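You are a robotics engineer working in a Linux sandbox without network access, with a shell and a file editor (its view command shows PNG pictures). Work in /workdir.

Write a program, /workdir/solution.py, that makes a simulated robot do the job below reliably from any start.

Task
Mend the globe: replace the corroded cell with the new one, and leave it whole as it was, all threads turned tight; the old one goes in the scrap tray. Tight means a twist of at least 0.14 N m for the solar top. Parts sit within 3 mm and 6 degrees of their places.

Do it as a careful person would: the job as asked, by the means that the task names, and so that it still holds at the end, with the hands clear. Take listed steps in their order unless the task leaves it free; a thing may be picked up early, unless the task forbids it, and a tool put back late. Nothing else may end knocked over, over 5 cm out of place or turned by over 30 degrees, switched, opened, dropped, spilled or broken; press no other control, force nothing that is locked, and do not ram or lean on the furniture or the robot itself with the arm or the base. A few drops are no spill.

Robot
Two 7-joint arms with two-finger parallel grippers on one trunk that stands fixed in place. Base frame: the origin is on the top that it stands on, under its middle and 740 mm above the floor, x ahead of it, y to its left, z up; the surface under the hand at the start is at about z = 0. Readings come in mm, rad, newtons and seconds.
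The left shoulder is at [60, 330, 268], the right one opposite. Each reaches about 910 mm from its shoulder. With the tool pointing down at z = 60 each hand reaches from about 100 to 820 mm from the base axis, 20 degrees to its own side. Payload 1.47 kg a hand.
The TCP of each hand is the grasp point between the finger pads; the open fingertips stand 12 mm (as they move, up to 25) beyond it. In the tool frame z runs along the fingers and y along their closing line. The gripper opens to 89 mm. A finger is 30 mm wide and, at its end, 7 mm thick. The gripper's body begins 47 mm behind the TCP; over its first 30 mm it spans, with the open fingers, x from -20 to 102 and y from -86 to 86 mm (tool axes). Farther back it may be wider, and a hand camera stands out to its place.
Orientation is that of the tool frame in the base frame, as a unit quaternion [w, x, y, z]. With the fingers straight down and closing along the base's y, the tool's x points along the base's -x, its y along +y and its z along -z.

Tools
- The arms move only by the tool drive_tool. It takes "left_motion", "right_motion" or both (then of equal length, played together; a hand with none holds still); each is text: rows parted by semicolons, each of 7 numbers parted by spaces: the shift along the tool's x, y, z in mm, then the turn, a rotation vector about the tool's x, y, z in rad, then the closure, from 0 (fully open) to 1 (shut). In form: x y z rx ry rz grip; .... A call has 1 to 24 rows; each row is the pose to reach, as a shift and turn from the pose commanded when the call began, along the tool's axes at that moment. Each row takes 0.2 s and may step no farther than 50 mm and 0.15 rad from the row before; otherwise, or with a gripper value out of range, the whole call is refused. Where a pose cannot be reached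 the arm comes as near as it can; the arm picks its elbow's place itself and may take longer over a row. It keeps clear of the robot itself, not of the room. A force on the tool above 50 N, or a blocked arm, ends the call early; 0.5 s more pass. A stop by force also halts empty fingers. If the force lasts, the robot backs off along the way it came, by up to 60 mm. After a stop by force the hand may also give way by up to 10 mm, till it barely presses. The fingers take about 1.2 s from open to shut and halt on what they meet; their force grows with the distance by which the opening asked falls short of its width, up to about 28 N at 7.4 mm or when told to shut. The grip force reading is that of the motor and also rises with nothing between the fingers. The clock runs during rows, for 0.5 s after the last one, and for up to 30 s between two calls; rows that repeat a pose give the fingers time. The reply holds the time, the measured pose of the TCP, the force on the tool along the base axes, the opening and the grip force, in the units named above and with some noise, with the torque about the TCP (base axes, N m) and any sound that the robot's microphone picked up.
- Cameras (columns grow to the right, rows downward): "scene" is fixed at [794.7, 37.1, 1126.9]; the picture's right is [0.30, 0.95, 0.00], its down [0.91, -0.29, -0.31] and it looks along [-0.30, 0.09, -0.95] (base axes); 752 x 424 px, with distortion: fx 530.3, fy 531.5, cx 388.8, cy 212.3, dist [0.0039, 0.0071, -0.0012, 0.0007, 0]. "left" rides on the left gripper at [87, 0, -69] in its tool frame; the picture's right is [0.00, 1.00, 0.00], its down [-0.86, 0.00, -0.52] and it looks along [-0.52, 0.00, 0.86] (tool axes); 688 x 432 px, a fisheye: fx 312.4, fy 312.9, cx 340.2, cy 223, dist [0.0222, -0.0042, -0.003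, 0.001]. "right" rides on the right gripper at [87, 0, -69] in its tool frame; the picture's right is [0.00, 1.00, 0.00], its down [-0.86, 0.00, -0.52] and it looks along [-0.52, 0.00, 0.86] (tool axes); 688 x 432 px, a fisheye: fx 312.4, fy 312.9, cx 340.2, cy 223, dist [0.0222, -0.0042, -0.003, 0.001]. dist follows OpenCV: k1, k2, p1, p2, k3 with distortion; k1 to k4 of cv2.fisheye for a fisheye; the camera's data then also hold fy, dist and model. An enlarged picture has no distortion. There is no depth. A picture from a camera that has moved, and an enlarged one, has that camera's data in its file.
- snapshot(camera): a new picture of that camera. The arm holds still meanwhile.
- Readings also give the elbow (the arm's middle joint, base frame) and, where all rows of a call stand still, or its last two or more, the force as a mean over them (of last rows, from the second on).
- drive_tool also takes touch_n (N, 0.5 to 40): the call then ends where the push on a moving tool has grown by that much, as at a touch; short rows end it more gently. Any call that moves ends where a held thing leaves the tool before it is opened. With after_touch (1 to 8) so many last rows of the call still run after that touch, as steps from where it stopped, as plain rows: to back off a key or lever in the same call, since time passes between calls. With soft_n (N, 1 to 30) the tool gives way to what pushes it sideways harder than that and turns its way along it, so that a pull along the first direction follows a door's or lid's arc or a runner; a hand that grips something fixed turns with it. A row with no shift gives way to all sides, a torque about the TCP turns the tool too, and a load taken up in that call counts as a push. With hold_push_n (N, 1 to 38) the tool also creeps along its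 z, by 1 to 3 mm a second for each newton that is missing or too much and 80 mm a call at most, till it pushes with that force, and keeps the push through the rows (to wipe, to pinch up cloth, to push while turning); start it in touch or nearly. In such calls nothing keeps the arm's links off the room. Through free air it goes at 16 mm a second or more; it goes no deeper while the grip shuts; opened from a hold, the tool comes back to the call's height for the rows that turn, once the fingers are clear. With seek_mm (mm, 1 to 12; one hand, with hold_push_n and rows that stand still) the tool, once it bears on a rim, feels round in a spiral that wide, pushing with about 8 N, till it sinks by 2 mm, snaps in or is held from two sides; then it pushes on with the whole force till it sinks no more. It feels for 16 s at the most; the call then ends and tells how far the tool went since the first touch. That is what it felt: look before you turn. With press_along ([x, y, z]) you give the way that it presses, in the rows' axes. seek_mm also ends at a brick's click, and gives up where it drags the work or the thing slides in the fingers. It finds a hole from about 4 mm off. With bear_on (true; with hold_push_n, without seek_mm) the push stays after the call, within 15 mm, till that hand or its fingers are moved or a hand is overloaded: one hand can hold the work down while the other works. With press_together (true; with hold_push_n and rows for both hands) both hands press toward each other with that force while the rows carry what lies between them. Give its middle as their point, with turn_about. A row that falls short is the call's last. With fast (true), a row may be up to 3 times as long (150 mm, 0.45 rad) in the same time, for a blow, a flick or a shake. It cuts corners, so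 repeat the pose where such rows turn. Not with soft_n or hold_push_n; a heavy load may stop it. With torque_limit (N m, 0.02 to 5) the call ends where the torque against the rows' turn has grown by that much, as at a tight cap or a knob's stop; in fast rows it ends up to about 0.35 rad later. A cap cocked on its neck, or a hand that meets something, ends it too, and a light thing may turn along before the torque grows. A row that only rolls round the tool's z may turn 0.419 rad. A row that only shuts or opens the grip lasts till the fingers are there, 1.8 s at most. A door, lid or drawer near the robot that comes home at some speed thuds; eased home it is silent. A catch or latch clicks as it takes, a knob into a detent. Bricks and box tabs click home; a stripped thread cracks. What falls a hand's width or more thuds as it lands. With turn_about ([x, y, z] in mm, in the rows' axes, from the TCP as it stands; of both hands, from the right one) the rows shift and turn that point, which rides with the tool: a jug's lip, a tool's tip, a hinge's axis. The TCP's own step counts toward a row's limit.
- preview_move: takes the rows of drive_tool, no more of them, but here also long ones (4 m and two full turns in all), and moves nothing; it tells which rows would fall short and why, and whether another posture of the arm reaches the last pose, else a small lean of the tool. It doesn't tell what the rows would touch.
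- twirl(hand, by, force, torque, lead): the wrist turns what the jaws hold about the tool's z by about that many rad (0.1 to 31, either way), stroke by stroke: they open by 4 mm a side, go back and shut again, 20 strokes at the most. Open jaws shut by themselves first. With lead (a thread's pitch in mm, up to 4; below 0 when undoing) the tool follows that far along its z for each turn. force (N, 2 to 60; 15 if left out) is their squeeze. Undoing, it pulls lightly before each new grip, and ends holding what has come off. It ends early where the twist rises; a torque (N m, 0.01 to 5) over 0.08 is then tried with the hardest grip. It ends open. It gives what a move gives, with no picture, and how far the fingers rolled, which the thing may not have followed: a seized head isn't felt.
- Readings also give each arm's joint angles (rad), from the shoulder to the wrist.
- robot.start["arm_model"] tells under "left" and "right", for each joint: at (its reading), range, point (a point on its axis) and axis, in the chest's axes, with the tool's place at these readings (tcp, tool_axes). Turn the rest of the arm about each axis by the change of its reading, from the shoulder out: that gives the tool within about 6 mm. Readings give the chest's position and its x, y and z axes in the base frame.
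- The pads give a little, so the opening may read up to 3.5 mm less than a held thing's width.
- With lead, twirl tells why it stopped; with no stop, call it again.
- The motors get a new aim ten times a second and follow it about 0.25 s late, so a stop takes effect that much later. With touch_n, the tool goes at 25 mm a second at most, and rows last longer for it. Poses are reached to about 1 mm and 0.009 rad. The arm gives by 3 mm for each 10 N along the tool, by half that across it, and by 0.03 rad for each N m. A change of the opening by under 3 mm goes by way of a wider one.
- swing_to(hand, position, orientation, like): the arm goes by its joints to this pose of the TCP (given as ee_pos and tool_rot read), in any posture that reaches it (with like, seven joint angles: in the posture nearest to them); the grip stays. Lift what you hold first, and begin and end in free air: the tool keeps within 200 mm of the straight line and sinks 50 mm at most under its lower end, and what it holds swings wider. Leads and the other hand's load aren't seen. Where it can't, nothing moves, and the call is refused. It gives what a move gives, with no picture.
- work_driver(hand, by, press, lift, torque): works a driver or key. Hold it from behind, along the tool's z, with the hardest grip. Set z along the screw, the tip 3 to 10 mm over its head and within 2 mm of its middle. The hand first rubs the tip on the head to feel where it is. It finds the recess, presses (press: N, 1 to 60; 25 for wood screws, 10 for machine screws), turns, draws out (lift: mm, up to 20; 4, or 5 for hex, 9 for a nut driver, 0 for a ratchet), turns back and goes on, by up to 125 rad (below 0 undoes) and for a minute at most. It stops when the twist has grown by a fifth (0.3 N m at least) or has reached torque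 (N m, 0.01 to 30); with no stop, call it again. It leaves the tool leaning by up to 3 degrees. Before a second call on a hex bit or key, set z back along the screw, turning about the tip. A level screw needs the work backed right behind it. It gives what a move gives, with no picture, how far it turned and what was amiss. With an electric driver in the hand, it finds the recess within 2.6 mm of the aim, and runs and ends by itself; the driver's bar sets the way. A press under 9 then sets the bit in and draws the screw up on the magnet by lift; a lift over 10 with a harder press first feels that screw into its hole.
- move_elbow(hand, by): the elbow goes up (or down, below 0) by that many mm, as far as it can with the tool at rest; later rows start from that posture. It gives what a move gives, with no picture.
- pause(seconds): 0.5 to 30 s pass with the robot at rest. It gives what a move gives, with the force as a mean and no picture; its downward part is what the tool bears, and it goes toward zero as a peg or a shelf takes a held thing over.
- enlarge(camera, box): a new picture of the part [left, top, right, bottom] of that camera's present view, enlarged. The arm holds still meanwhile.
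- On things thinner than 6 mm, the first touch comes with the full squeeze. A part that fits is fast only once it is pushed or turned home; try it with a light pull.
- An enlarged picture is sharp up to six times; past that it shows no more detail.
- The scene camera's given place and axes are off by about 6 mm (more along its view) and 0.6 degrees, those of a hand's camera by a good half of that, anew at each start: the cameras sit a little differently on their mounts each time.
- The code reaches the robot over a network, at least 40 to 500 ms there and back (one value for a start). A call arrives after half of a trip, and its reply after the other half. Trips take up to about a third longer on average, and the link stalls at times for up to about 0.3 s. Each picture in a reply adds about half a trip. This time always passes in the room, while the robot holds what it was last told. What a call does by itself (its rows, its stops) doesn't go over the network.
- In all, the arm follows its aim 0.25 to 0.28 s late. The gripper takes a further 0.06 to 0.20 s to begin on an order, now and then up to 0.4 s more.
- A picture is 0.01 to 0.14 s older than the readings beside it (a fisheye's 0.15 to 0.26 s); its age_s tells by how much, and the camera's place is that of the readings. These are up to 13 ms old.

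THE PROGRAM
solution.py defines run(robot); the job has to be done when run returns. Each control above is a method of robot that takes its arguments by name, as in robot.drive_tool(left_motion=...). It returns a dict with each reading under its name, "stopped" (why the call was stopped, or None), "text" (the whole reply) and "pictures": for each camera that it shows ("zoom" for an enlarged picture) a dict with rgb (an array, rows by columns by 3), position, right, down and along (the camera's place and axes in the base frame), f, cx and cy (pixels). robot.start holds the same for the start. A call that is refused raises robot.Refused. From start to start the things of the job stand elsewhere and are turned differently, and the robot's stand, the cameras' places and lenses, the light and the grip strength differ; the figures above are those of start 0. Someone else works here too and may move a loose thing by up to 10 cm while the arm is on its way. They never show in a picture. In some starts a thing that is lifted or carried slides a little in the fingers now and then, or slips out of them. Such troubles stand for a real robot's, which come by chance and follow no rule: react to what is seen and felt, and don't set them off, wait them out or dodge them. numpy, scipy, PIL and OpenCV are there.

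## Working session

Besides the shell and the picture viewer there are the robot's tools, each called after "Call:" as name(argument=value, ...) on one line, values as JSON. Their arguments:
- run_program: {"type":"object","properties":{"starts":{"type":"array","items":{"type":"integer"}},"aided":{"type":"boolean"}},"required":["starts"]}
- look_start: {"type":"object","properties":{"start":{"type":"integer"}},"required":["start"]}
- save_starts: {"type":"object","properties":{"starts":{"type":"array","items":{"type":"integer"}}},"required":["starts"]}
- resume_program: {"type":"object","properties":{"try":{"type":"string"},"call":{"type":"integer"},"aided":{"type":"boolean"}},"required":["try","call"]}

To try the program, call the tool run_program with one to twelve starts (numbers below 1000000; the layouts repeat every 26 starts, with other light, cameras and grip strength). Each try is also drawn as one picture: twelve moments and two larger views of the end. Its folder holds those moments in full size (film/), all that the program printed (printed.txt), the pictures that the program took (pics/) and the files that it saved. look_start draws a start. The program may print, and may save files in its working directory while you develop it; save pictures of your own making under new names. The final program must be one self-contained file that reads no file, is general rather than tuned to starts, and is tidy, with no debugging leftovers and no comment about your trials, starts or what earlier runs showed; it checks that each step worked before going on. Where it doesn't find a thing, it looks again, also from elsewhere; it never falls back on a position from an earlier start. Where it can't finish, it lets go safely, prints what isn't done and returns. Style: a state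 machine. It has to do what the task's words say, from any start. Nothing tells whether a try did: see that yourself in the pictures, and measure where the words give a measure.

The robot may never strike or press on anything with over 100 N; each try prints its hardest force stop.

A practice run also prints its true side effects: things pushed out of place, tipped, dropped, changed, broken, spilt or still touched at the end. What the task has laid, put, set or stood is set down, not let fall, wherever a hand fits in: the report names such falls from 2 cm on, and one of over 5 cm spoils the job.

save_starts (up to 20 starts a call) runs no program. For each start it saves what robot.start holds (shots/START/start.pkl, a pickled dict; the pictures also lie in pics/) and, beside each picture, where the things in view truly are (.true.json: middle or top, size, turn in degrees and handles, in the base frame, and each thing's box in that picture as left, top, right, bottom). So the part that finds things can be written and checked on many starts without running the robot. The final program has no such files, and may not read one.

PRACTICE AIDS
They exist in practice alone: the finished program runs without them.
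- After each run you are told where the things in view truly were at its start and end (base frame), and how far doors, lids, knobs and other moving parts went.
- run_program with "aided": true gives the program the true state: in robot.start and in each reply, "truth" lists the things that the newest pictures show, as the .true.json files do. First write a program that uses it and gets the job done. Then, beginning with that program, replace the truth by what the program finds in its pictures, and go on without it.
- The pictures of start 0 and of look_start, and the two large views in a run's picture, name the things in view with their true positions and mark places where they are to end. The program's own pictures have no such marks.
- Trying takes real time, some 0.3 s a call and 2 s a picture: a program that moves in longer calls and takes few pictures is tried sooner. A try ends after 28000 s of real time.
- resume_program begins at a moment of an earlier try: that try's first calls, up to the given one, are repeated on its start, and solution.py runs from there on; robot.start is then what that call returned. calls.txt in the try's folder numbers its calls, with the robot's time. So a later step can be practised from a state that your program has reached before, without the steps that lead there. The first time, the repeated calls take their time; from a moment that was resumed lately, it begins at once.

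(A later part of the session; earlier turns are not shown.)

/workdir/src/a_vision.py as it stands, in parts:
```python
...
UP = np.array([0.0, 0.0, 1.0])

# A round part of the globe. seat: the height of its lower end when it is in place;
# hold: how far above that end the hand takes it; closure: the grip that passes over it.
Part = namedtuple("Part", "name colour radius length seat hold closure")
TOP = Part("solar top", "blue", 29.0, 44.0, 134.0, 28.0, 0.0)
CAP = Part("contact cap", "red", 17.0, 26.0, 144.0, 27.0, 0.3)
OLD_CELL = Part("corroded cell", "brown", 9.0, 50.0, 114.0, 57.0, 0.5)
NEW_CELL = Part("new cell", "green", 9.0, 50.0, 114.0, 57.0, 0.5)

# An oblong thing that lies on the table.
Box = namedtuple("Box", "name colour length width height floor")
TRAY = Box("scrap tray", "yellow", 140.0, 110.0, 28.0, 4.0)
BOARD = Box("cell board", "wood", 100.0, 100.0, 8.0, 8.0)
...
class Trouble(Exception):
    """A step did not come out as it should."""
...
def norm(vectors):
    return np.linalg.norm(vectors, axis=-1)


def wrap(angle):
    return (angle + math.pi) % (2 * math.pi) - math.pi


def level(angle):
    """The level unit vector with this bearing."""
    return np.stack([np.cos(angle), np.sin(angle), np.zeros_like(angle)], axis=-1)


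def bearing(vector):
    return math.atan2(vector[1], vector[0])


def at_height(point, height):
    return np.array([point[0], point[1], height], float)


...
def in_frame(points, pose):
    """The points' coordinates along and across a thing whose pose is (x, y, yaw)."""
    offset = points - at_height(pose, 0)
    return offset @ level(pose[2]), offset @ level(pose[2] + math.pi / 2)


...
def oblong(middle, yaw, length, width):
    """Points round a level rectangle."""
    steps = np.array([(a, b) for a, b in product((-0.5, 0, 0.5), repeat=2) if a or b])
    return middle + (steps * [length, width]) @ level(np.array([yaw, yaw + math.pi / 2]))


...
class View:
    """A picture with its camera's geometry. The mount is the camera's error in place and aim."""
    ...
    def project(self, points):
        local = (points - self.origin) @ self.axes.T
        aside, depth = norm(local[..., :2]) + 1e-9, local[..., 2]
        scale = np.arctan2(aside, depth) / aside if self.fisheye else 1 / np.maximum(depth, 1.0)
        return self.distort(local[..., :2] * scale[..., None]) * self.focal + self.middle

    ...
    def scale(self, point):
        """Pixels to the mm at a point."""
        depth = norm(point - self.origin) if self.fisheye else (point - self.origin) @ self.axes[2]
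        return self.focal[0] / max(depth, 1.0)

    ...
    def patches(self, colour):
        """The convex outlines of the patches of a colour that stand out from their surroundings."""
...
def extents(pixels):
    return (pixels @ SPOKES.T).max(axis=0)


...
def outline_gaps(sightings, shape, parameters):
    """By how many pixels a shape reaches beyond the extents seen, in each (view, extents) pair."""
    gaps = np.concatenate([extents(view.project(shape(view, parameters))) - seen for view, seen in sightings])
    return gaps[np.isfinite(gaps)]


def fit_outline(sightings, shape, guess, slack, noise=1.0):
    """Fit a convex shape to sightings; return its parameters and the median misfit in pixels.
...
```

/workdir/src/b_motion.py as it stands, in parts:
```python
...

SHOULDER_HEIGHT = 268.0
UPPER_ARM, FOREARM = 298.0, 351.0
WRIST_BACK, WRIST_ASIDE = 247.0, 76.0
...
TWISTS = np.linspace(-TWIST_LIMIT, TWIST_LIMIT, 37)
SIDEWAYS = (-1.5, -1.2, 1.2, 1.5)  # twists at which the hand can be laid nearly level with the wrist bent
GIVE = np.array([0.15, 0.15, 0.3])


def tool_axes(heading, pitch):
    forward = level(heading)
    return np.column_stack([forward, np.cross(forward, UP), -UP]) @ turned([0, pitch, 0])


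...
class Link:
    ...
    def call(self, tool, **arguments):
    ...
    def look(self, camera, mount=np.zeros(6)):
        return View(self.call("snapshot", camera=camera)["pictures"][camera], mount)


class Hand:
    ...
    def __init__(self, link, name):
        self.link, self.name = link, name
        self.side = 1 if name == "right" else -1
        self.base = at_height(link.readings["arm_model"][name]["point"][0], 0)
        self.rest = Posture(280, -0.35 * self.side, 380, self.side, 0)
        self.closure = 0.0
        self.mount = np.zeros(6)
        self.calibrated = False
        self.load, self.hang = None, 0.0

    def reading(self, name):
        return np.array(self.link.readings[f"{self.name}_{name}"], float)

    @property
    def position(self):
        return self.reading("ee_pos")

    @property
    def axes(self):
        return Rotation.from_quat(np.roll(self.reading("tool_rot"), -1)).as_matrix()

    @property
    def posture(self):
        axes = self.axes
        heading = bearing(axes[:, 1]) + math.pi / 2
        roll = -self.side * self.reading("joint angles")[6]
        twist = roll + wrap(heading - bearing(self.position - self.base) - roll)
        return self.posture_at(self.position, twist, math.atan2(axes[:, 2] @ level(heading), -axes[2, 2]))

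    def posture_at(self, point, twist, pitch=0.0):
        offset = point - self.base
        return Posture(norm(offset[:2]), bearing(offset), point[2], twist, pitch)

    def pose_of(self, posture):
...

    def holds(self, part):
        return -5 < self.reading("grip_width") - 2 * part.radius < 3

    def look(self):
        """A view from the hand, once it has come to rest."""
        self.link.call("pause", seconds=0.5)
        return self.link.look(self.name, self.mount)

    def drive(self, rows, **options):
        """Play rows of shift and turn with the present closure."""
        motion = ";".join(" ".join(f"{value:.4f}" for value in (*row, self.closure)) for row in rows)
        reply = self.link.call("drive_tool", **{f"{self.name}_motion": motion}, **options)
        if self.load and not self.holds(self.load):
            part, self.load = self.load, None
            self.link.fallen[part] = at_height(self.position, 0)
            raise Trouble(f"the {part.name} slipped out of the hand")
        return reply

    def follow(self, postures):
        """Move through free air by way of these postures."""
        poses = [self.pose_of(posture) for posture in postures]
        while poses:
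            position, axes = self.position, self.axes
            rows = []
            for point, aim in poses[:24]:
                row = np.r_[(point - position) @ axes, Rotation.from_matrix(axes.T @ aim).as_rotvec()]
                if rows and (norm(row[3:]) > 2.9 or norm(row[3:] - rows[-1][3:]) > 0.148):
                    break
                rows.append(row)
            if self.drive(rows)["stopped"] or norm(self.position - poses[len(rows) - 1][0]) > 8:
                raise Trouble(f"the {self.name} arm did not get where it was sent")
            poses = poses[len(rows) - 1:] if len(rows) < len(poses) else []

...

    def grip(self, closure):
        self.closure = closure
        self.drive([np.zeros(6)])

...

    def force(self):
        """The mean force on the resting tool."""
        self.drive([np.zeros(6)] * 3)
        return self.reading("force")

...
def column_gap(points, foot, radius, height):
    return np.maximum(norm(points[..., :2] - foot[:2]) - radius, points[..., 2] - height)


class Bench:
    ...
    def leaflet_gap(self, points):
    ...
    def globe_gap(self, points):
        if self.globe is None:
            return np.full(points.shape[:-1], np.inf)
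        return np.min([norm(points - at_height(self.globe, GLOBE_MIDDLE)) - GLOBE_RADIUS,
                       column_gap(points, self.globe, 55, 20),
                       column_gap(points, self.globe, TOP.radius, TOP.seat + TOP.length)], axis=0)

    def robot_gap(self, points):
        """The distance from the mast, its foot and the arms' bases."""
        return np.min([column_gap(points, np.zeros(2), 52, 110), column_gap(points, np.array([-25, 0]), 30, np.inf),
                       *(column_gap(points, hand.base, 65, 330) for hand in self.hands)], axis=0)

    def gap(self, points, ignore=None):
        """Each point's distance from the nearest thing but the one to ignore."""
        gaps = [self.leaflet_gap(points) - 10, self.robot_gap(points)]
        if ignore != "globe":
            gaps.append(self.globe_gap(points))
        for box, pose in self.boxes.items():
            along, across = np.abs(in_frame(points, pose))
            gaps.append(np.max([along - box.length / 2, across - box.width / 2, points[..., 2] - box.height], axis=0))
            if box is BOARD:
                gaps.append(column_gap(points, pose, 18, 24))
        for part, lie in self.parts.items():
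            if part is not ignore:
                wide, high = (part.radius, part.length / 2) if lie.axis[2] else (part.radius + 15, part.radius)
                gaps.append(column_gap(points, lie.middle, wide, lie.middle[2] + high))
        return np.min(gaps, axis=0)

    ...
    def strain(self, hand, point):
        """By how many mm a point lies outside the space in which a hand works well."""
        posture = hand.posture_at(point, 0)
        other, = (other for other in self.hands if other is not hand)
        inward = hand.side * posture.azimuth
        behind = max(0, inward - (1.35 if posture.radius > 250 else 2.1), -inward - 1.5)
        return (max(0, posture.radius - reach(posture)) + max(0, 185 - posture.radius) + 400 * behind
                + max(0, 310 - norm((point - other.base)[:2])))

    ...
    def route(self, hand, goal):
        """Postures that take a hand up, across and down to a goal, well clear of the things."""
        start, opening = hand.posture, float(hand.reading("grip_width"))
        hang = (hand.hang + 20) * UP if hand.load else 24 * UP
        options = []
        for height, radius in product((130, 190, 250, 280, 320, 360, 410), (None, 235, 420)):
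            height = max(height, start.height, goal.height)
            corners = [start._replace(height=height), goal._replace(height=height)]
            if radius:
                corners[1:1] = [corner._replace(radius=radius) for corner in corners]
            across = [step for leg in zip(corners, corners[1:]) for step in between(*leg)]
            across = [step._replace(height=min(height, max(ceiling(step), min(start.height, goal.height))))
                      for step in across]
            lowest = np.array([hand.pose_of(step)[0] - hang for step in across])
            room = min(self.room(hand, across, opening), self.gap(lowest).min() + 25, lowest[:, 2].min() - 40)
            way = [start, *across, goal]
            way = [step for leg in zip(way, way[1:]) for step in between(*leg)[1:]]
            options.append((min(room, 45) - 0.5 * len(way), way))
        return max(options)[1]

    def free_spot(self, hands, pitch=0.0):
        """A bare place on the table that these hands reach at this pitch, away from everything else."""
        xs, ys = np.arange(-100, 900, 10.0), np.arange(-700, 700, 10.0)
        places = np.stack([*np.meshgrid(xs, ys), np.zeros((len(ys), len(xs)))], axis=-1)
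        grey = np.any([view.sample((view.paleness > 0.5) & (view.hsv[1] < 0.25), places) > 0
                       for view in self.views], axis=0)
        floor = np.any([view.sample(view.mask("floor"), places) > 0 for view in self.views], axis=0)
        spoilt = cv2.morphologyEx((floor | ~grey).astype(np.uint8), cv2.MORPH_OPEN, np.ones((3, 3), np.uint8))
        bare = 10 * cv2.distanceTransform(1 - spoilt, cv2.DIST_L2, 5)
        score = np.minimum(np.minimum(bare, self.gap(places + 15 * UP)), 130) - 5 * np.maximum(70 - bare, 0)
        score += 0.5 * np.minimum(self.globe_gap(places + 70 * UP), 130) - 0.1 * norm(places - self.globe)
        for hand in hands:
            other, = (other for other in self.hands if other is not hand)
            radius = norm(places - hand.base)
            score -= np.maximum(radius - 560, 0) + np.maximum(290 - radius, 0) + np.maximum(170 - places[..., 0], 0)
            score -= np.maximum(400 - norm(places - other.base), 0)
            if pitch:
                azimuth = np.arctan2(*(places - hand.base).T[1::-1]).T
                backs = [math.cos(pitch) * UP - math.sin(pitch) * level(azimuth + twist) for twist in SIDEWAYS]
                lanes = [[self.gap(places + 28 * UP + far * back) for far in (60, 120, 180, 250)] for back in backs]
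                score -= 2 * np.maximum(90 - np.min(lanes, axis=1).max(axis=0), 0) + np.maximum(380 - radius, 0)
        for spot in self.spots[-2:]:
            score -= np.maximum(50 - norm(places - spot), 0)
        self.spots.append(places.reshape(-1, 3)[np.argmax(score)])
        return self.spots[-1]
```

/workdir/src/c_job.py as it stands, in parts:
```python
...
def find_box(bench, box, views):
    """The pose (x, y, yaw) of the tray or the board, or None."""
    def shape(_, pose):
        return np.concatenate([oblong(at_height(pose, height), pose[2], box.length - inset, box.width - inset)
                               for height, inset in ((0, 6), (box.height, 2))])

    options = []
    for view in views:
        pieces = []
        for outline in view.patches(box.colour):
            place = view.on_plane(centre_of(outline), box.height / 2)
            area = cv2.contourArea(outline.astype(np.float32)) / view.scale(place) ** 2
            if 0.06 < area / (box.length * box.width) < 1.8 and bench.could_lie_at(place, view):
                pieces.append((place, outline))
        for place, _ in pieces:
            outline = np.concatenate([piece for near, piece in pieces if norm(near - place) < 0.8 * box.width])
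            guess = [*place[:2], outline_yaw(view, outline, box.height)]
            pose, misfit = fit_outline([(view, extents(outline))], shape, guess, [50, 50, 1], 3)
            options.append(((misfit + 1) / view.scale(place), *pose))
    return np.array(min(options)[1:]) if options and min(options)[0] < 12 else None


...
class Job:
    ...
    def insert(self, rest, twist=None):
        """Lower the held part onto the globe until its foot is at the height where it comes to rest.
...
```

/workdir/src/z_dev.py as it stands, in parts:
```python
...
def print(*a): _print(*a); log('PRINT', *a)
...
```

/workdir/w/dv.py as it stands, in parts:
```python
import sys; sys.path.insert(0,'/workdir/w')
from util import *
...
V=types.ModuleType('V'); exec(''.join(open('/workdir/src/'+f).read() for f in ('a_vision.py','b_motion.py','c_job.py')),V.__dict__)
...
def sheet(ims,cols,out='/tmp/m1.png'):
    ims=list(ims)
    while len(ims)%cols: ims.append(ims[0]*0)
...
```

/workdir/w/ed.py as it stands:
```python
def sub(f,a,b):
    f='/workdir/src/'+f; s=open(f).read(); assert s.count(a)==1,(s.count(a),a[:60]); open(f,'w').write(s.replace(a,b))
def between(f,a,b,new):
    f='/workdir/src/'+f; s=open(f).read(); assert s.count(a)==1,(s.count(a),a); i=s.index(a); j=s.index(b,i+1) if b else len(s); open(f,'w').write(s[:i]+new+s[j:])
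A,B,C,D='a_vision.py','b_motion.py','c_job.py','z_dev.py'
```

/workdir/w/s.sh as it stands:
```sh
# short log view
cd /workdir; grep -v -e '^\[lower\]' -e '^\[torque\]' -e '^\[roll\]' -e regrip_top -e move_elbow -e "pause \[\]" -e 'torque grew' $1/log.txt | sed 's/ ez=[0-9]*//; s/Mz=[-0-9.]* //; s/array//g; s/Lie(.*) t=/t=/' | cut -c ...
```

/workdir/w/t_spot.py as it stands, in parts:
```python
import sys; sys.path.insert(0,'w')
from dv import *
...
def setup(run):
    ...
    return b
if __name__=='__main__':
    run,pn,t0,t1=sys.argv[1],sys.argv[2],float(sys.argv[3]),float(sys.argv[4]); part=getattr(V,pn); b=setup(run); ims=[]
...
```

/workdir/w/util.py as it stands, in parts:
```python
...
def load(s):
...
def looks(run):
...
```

View /workdir/runs/025_start63/film.png

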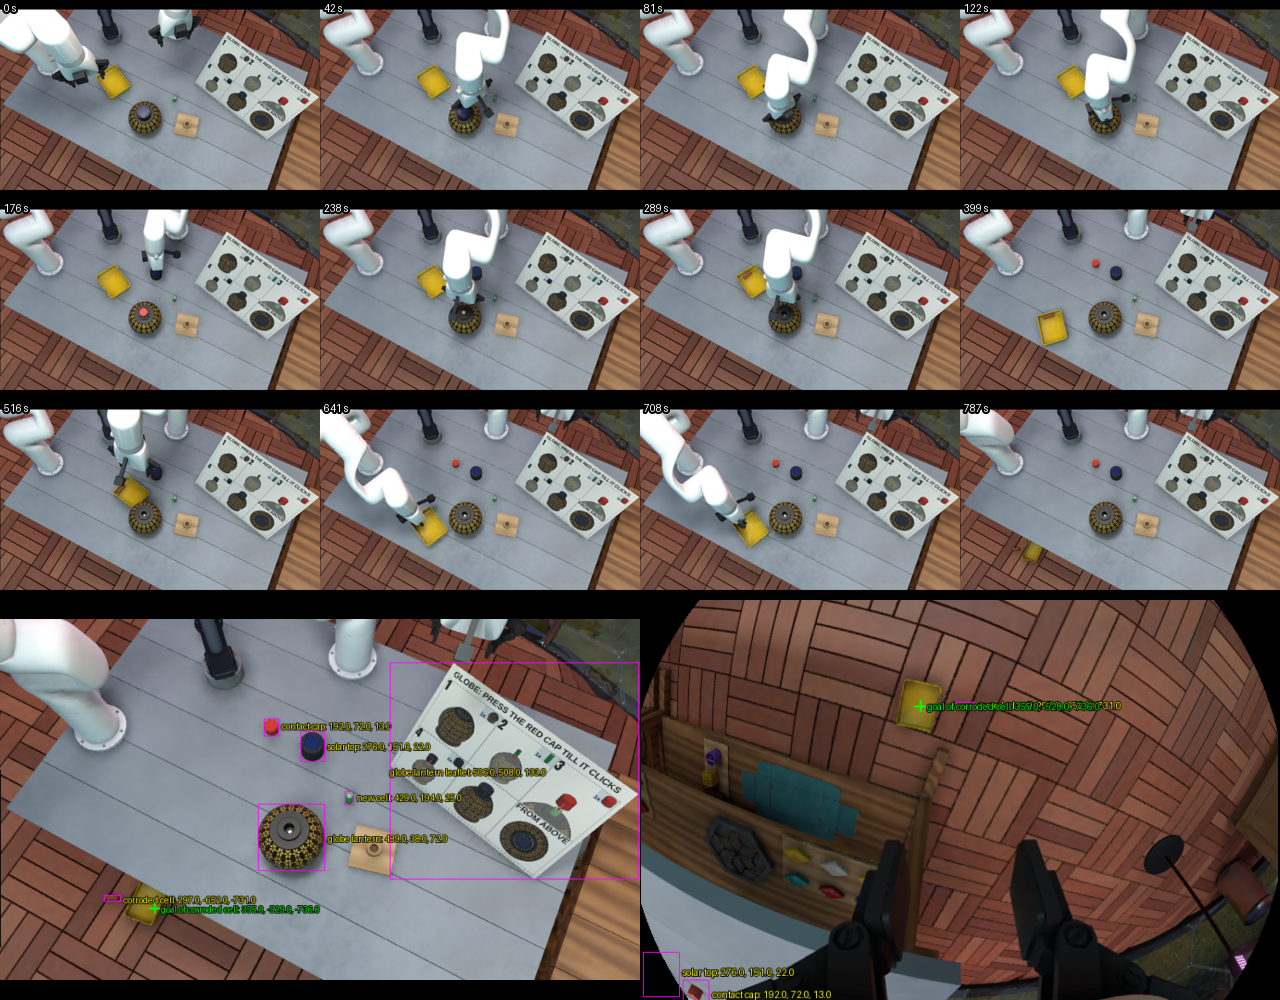

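```bash
cd /workdir && grep -n -e '^\[survey' runs/025_start67/log.txt | cut -c1-400; sed -n '/1.1007963267948966/,$p' runs/025_start67/log.txt | head -14 | sed 's/Lie(.*) t=/t=/' | cut -c1-220; python - <<'EOF'
import sys; sys.path.insert(0,'w')
from dv import *
L=looks('runs/025_start67')
for l in L:
    if 505<l['time']<600: print(l['time'],l['who'][-3],l['now']['right_ee_pos'],l['now']['right_joint angles'],l['now']['right_elbow'])
EOF
grep -l 'leant' runs/*/log.txt
```

```text
2:[survey] -> inspect  ERR globe lantern [-8.53 -3.8 ] leaf=[ 327.8  -427.6     4.63] boxes={'scrap tray': array([279.53, 143.5 ,   1.64]), 'cell board': array([ 208.42, -281.02,    0.44])} parts={'new cell': array([ 289.51, -137.61,   25.  ])}
[set_down] [ 580. -120.    0.] 1.1007963267948966 -> None t=544.0 r p=[ 579.7 -121.1   86.8] b=-1.50 F=[-1.   0.2  0.1] Mz=0.05 w=62.0 ez=443 
[examine] contact cap [ 580. -120.   13.] -> t=557.5 r p=[ 587.9 -135.3   82.8] b=0.37 F=[ 0.4 -0.5 -0.4] Mz=-0.01 w=88.9 ez=505 ERR contact cap [ 0.2  -0.95  0.  ] (array([ 587.2 , -134.95,   13.  ]), array([0., 0., 1.]
    > 563.2 drive_tool ['the right forearm leant on something, up to 13 N']
[lower] 54.8 6 -> False t=563.2 r p=[ 591.1 -132.6   32.8] b=0.37 F=[-1.  -0.2  0.2] Mz=0.01 w=62.1 ez=484 
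    > 564.3 drive_tool ['the right forearm leant on something, up to 16 N']
PRINT press_on_cap: the right arm did not get where it was sent
[recover] -> None t=569.2 r p=[ 582.7 -137.9   80.4] b=0.36 F=[ 0.1  0.1 -0.6] Mz=-0.01 w=88.7 ez=505 
[inspect] -> press_on_cap t=575.8 r p=[167.5 -73.6 250.5] b=0.12 F=[-0.6  0.7 -0.4] Mz=0.01 w=88.7 ez=526 ERR globe lantern [ 0.37 -1.1 ] g=[176.37 -43.1 ] crown=new cell
[examine] contact cap [ 587.2  -134.95   13.  ] -> t=588.4 r p=[ 588.5 -135.2   82.9] b=0.12 F=[-0.1  1.1  0. ] Mz=0.01 w=88.7 ez=505 ERR contact cap [ 0.16 -0.82  0.  ] (array([ 587.16, -134.82,   13.  ]), array([0., 0.
[lower] 54.5 6 -> False t=597.3 r p=[ 586.9 -134.2   28. ] b=0.12 F=[-0.1  0.2  0.7] Mz=-0.03 w=61.9 ez=486 
[close_on] contact cap [ 587.16 -134.82   27.  ] -> None t=603.2 r p=[ 587.1 -135.4   27. ] b=0.12 F=[-0.3  0.5  0.7] Mz=0.01 w=33.5 ez=482 
   held contact cap [ 0.13 -0.   26.56] true [ 1.55 -0.07 27.  ] tilt 0
[lower] 54 3 -> True t=620.8 r p=[177.7 -42.7 189.1] b=-0.01 F=[-0.4  0.4  0.5] Mz=-0.03 w=33.5 ez=545 
[lower] 22.54166600442082 6 -> True t=622.1 r p=[177.6 -41.9 189. ] b=-0.01 F=[ 0.3 -0.6  1.1] Mz=0.0 w=33.5 ez=545 
507.1 examine [547.0, -29.4, 83.3] [0.414, 0.515, 0.159, 1.78, -0.103, 0.859, 0.065] [231.9, -244.9, 496.2]
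513.2 tell_ends [571.2, -48.7, 78.3] [0.538, 0.552, -0.038, 1.73, 0.024, 0.864, 1.148] [228.4, -230.0, 490.0]
552.7 examine [580.0, -119.2, 143.3] [0.571, 0.393, -0.211, 1.785, 0.094, 0.974, 0.375] [201.4, -253.2, 519.7]
557.5 examine [587.9, -135.3, 82.8] [0.466, 0.483, -0.126, 1.833, 0.08, 0.833, -0.421] [225.1, -255.2, 504.6]
575.8 view_globe [167.5, -73.6, 250.5] [0.901, -0.717, 0.22, 2.571, 0.148, 1.279, -0.272] [-43.1, -444.9, 525.5]
583.5 examine [586.9, -132.5, 140.7] [0.394, 0.396, -0.042, 1.777, 0.023, 0.974, 0.661] [213.2, -271.7, 517.0]
588.4 examine [588.5, -135.2, 82.9] [0.29, 0.48, 0.072, 1.834, -0.049, 0.826, -0.086] [231.3, -276.6, 505.1]
runs/016_start40/log.txt
runs/025_start67/log.txt
```

View /workdir/runs/025_start67/film.png

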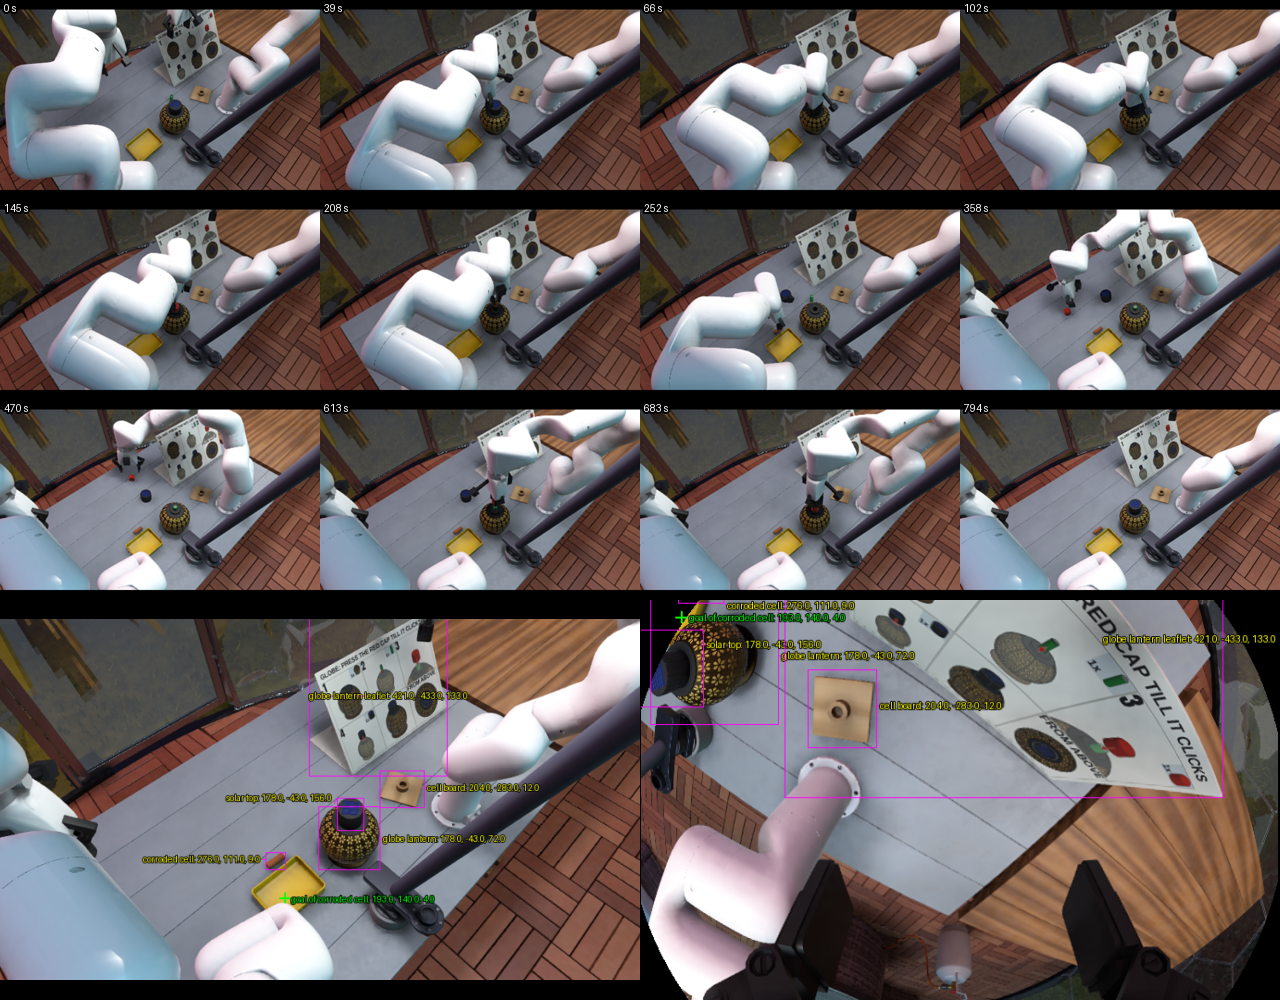

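```bash
cd /workdir && cat > w/t_box.py <<'EOF'
import sys; sys.path.insert(0,'w')
from dv import *
from t_spot import setup
def start_views(run):
    out=[]
    for c in ('scene','left','right'):
        f=f'{run}/pics/000_{c}'; j=json.load(open(f+'.json')); j={k:(np.array(v) if isinstance(v,list) else v) for k,v in j.items()}
        j['rgb']=cv2.imread(f+'.png')[:,:,::-1].copy(); out.append(V.View(j))
    return out
if __name__=='__main__':
    run=sys.argv[1]; b=setup(run); L=looks(run); vs=[V.View(l['pic']) for l in L if 'survey' in l['who'] and l['time']<100]
    try: vs=start_views(run)+vs
    except Exception as e: print(e)
    ims=[]
    for v in vs:
        im=v.picture['rgb'][:,:,::-1].copy()
        for o in v.patches('yellow'): cv2.polylines(im,[o.astype(np.int32)],True,(0,255,0),1)
        p=V.find_box(b,V.TRAY,[v]); print(p)
        if p is not None: cv2.polylines(im,[cv2.convexHull(v.project(V.oblong(V.at_height(p,28),p[2],140,110)).astype(np.int32))],True,(255,0,255),1)
        ims.append(cv2.resize(im,(688,410)))
    sheet(ims[:6],2)
EOF
ls runs/025_start67/pics | head -4; python w/t_box.py runs/025_start67
```

```text
000_left.json
000_left.png
000_right.json
000_right.png
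[197.6  121.65   1.54]
[279.53 143.5    1.64]
[189.23 150.09   1.56]
[196.87 121.77   1.55]
[190.54 135.41   1.54]
None
```

View /tmp/m1.png

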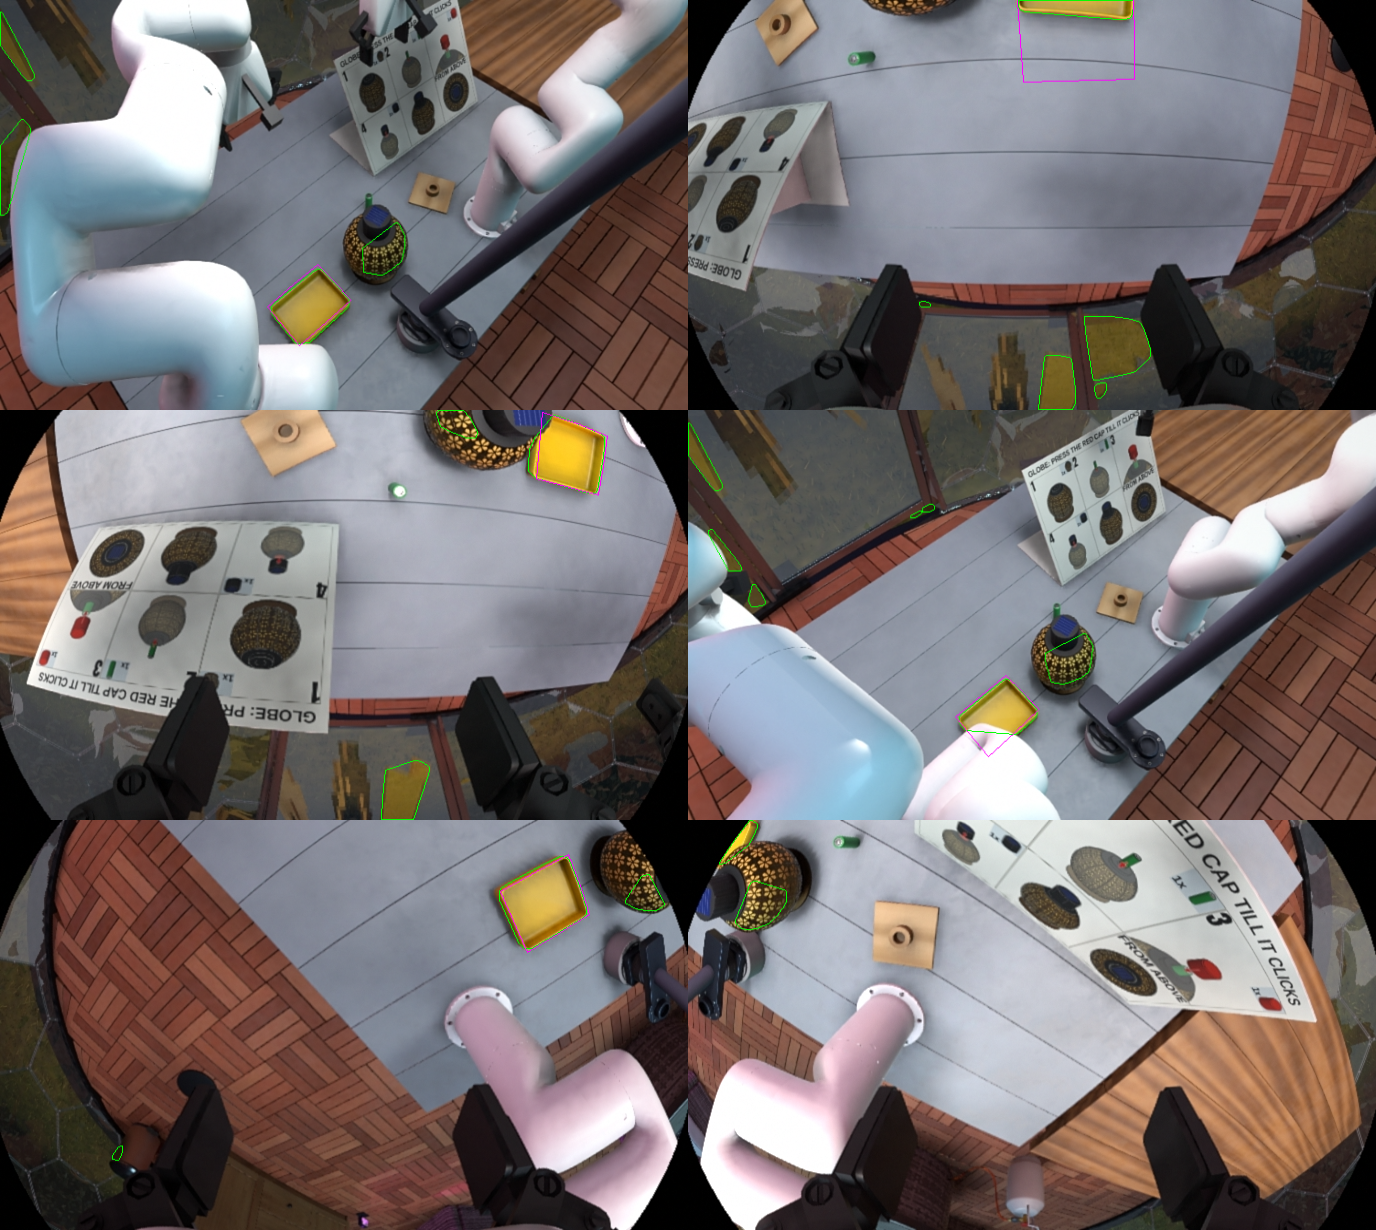

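```bash
cd /workdir && cp -r src src_bak_025 && cat > /tmp/e.py <<'EOF'
import sys; sys.path.insert(0,'/workdir/w')
from ed import *
# ---- parts
between(A,"# A round part of the globe.","# An oblong thing",'''# A round part of the globe. seat: the height of its lower end when it is in place;
# grasp: how far above that end the TCP is when the hand takes it.
Part = namedtuple("Part", "name colour radius length seat grasp")
TOP = Part("solar top", "blue", 29.0, 44.0, 134.0, 28.0)
CAP = Part("contact cap", "red", 17.0, 26.0, 144.0, 27.0)
OLD_CELL = Part("corroded cell", "brown", 9.0, 50.0, 114.0, 57.0)
NEW_CELL = Part("new cell", "green", 9.0, 50.0, 114.0, 57.0)

''')
import re
for f in (B,C):
    p='/workdir/src/'+f; s=open(p).read(); s=re.sub(r'\b(part|TOP)\.hold\b',r'\1.grasp',s); open(p,'w').write(s)
# ---- hand
sub(B,'''SHOULDER_HEIGHT = 268.0
''','''# How a part is held: its width between the fingers, and the pitch and the twists with which
# it may be set down; hang is how far below the TCP it then stands.
Hold = namedtuple("Hold", "part width hang pitch twists")

WIDE_OPEN = 89.0
FINGER_ROOM = 25.0  # how much wider than a part the fingers open to pass it
SHOULDER_HEIGHT = 268.0
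''')
sub(B,'''SIDEWAYS = (-1.5, -1.2, 1.2, 1.5)  # twists at which the hand can be laid nearly level with the wrist bent
''','''SIDEWAYS = np.array([-1.5, -1.2, 1.2, 1.5])  # twists at which the hand can be laid nearly level
''')
sub(B,'''def tool_axes(''','''def upright_hold(part):
    return Hold(part, 2 * part.radius, part.grasp, 0.0, TWISTS)


def tool_axes(''')
sub(B,"        self.closure = 0.0\n","        self.opening = WIDE_OPEN\n")
sub(B,"        self.load, self.hang = None, 0.0\n","        self.hold = None\n        self.loaded = False\n")
sub(B,'''    def posture_at(self, point, twist, pitch=0.0):''','''    @property
    def retreat(self):
        """The way out for the hand: up, or back along its fingers if it is tipped back."""
        return -self.axes[:, 2] if self.posture.pitch < -0.2 else UP

    @property
    def holding(self):
        return -5 < self.reading("grip_width") - self.hold.width < 1.6

    def twist_for(self, heading, point):
        return wrap(heading - bearing(point - self.base))

    def posture_at(self, point, twist, pitch=0.0):''')
between(B,"    def holds(self, part):","    def look(self):\n        \"\"\"A view from the hand","")
between(B,"    def drive(self, rows","    def follow(",'''    def drive(self, rows, **options):
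        """Play rows of shift and turn with the present opening."""
        closure = max(1 - self.opening / WIDE_OPEN, 0)
        motion = ";".join(" ".join(f"{value:.4f}" for value in (*row, closure)) for row in rows)
        reply = self.link.call("drive_tool", **{f"{self.name}_motion": motion}, **options)
        if self.loaded and not self.holding:
            self.loaded = False
            self.link.fallen[self.hold.part] = at_height(self.position, 0)
            raise Trouble(f"the {self.hold.part.name} slipped out of the hand")
        return reply

''')
between(B,"    def grip(self, closure):","    def force(self):",'''    def grip(self):
        self.opening = 0.0
        self.drive([np.zeros(6)])
        if not self.holding:
            raise Trouble(f"the fingers missed the {self.hold.part.name}")

    def release(self, opening=WIDE_OPEN):
        self.opening, self.loaded = opening, False
        self.drive([np.zeros(6)])

''')
# ---- bench
between(B,"    def gap(self, points, ignore=None):","        for part, lie in self.parts.items():",'''    def forearm_gap(self, hand, points):
        """The distance between the leaflet and the forearm of a hand that points down at these points."""
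        inward = level(np.arctan2(*(hand.base - points).T[1::-1]).T)
        forearm = [points + (WRIST_ASIDE + run) * inward + (WRIST_BACK + 0.6 * run) * UP for run in (0, 50, 100, 150)]
        return self.leaflet_gap(np.array(forearm)).min(axis=0) - 60

    def beyond(self, box, points):
        """How far points are outside the edge of the tray or the board, seen from above."""
        along, across = np.abs(in_frame(points, self.boxes[box]))
        return np.maximum(along - box.length / 2, across - box.width / 2)

    def in_tray(self, place):
        return self.beyond(TRAY, place) < 0

    def gap(self, points, ignore=None):
        """Each point's distance from the nearest thing but the one to ignore; if that is in the tray, from inside."""
        gaps = [self.leaflet_gap(points) - 10, self.robot_gap(points)]
        if ignore != "globe":
            gaps.append(self.globe_gap(points))
        for box, pose in self.boxes.items():
            aside = self.beyond(box, points)
            if box is BOARD:
                gaps.append(column_gap(points, pose, 18, 24))
            elif ignore in self.parts and self.in_tray(self.parts[ignore].middle):
                aside = -aside - 6
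            gaps.append(np.maximum(aside, points[..., 2] - box.height))
''')
sub(B,'''                + max(0, 310 - norm((point - other.base)[:2])))''','''                + max(0, 310 - norm((point - other.base)[:2])) + 2 * max(0, 15 - self.forearm_gap(hand, point)))''')
sub(B,"        hang = (hand.hang + 20) * UP if hand.load else 24 * UP\n","        hang = (hand.hold.hang + 20) * UP if hand.loaded else 24 * UP\n")
sub(B,'''            score -= np.maximum(400 - norm(places - other.base), 0)
''','''            score -= np.maximum(400 - norm(places - other.base), 0)
            score -= 2 * np.maximum(60 - self.forearm_gap(hand, places + 28 * UP), 0)
''')
sub(B,"            if pitch:\n                azimuth","            if pitch > 0:\n                azimuth")
# ---- boxes
sub(C,'''            pose, misfit = fit_outline([(view, extents(outline))], shape, guess, [50, 50, 1], 3)
            options.append(((misfit + 1) / view.scale(place), *pose))
    return np.array(min(options)[1:]) if options and min(options)[0] < 12 else None
''','''            sightings = [(view, extents(outline))]
            pose, misfit = fit_outline(sightings, shape, guess, [50, 50, 1], 3)
            if misfit + 1 < 12 * view.scale(place):
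                options.append(((np.abs(outline_gaps(sightings, shape, pose)).mean() + 1) / view.scale(place), *pose))
    return np.array(min(options)[1:]) if options else None
''')
EOF
python /tmp/e.py && grep -n -e 'closure' -e '\.load' -e 'hang' -e 'release(' -e 'grip(' -e 'holds(' -e ' 89' -e 'in_tray' src/c_job.py src/z_dev.py | cut -c1-170
```

```text
src/c_job.py:184:            if visits[state] > TRIES or self.hand and self.hand.load:
src/c_job.py:275:        self.scrapped = any(self.in_tray(place) for place, _ in spot_part(self.bench, OLD_CELL, self.hand.look()))
src/c_job.py:302:        self.hand.load, self.crown = None, TOP
src/c_job.py:319:                if hand.load and (self.bench.globe_gap(hand.position) > 30 or self.comes_free(hand.load)):
src/c_job.py:322:                    hand.release(min(hand.closure, max(0.0, 0.7 - hand.reading("grip_width") / 89)))
src/c_job.py:331:            if hand and hand.load:
src/c_job.py:333:                self.let_go(hand.load)
src/c_job.py:368:        if self.hand is None or not self.hand.load:
src/c_job.py:379:            part = self.hand.load
src/c_job.py:392:            hand.release(0)
src/c_job.py:413:            twist = bench.best_twist(hand, at_height(bench.globe, 165), 89, "globe")
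src/c_job.py:450:            if bench.room(hand, [goal], 89) > 20 and bench.strain(hand, hand.pose_of(goal)[0]) < STRAIN_LIMIT:
src/c_job.py:470:    def in_tray(self, place):
src/c_job.py:477:        hand.release(0)
src/c_job.py:480:            twist = bench.best_twist(hand, grasp, 89 * (1 - part.closure), part)
src/c_job.py:516:                    options.append((min(self.bench.room(hand, [goal], 89, part), 20) - abs(goal.twist), goal, axis))
src/c_job.py:545:        hand.release(part.closure)
src/c_job.py:552:        hand.grip(1)
src/c_job.py:553:        if not hand.holds(part):
src/c_job.py:556:    def lift(self, part, hang=None):
src/c_job.py:557:        """Lift the part in the fingers. It hangs this far below the TCP, if it is not held in the usual way."""
src/c_job.py:558:        self.hand.load, self.hand.hang = part, hang or part.grasp
src/c_job.py:566:        self.hand.release(part.closure)
src/c_job.py:574:                self.scrapped = self.in_tray(lie.middle)
src/c_job.py:600:            room = min(self.bench.room(hand, way, 89 * (1 - part.closure), part), reach(way[-1]) - grasp.radius)
src/c_job.py:611:        hand, part = self.hand, self.hand.load
src/c_job.py:612:        point = place + hand.hang * UP
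src/c_job.py:613:        twists = TWISTS if hand.hang == part.grasp and not pitch else SIDEWAYS
src/c_job.py:614:        twist = self.bench.best_twist(hand, point, 89 * (1 - part.closure), pitch=pitch, twists=twists)
src/c_job.py:634:        hand, part = self.hand, self.hand.load
src/c_job.py:661:            if self.bench.room(hand, [hand.posture_at(grasp, twist)], 89, "globe") > 12:
src/c_job.py:674:        hand.release(0.05)
src/c_job.py:679:        hand.grip(1)
src/c_job.py:680:        if not hand.holds(TOP):
src/z_dev.py:19:        with open('looks.pkl', 'ab') as f: _pk.dump(dict(cam=c, time=self.readings['time'], pic={k: v for k, v in r['pictures'][c].items() if k != 'rgb'},
```

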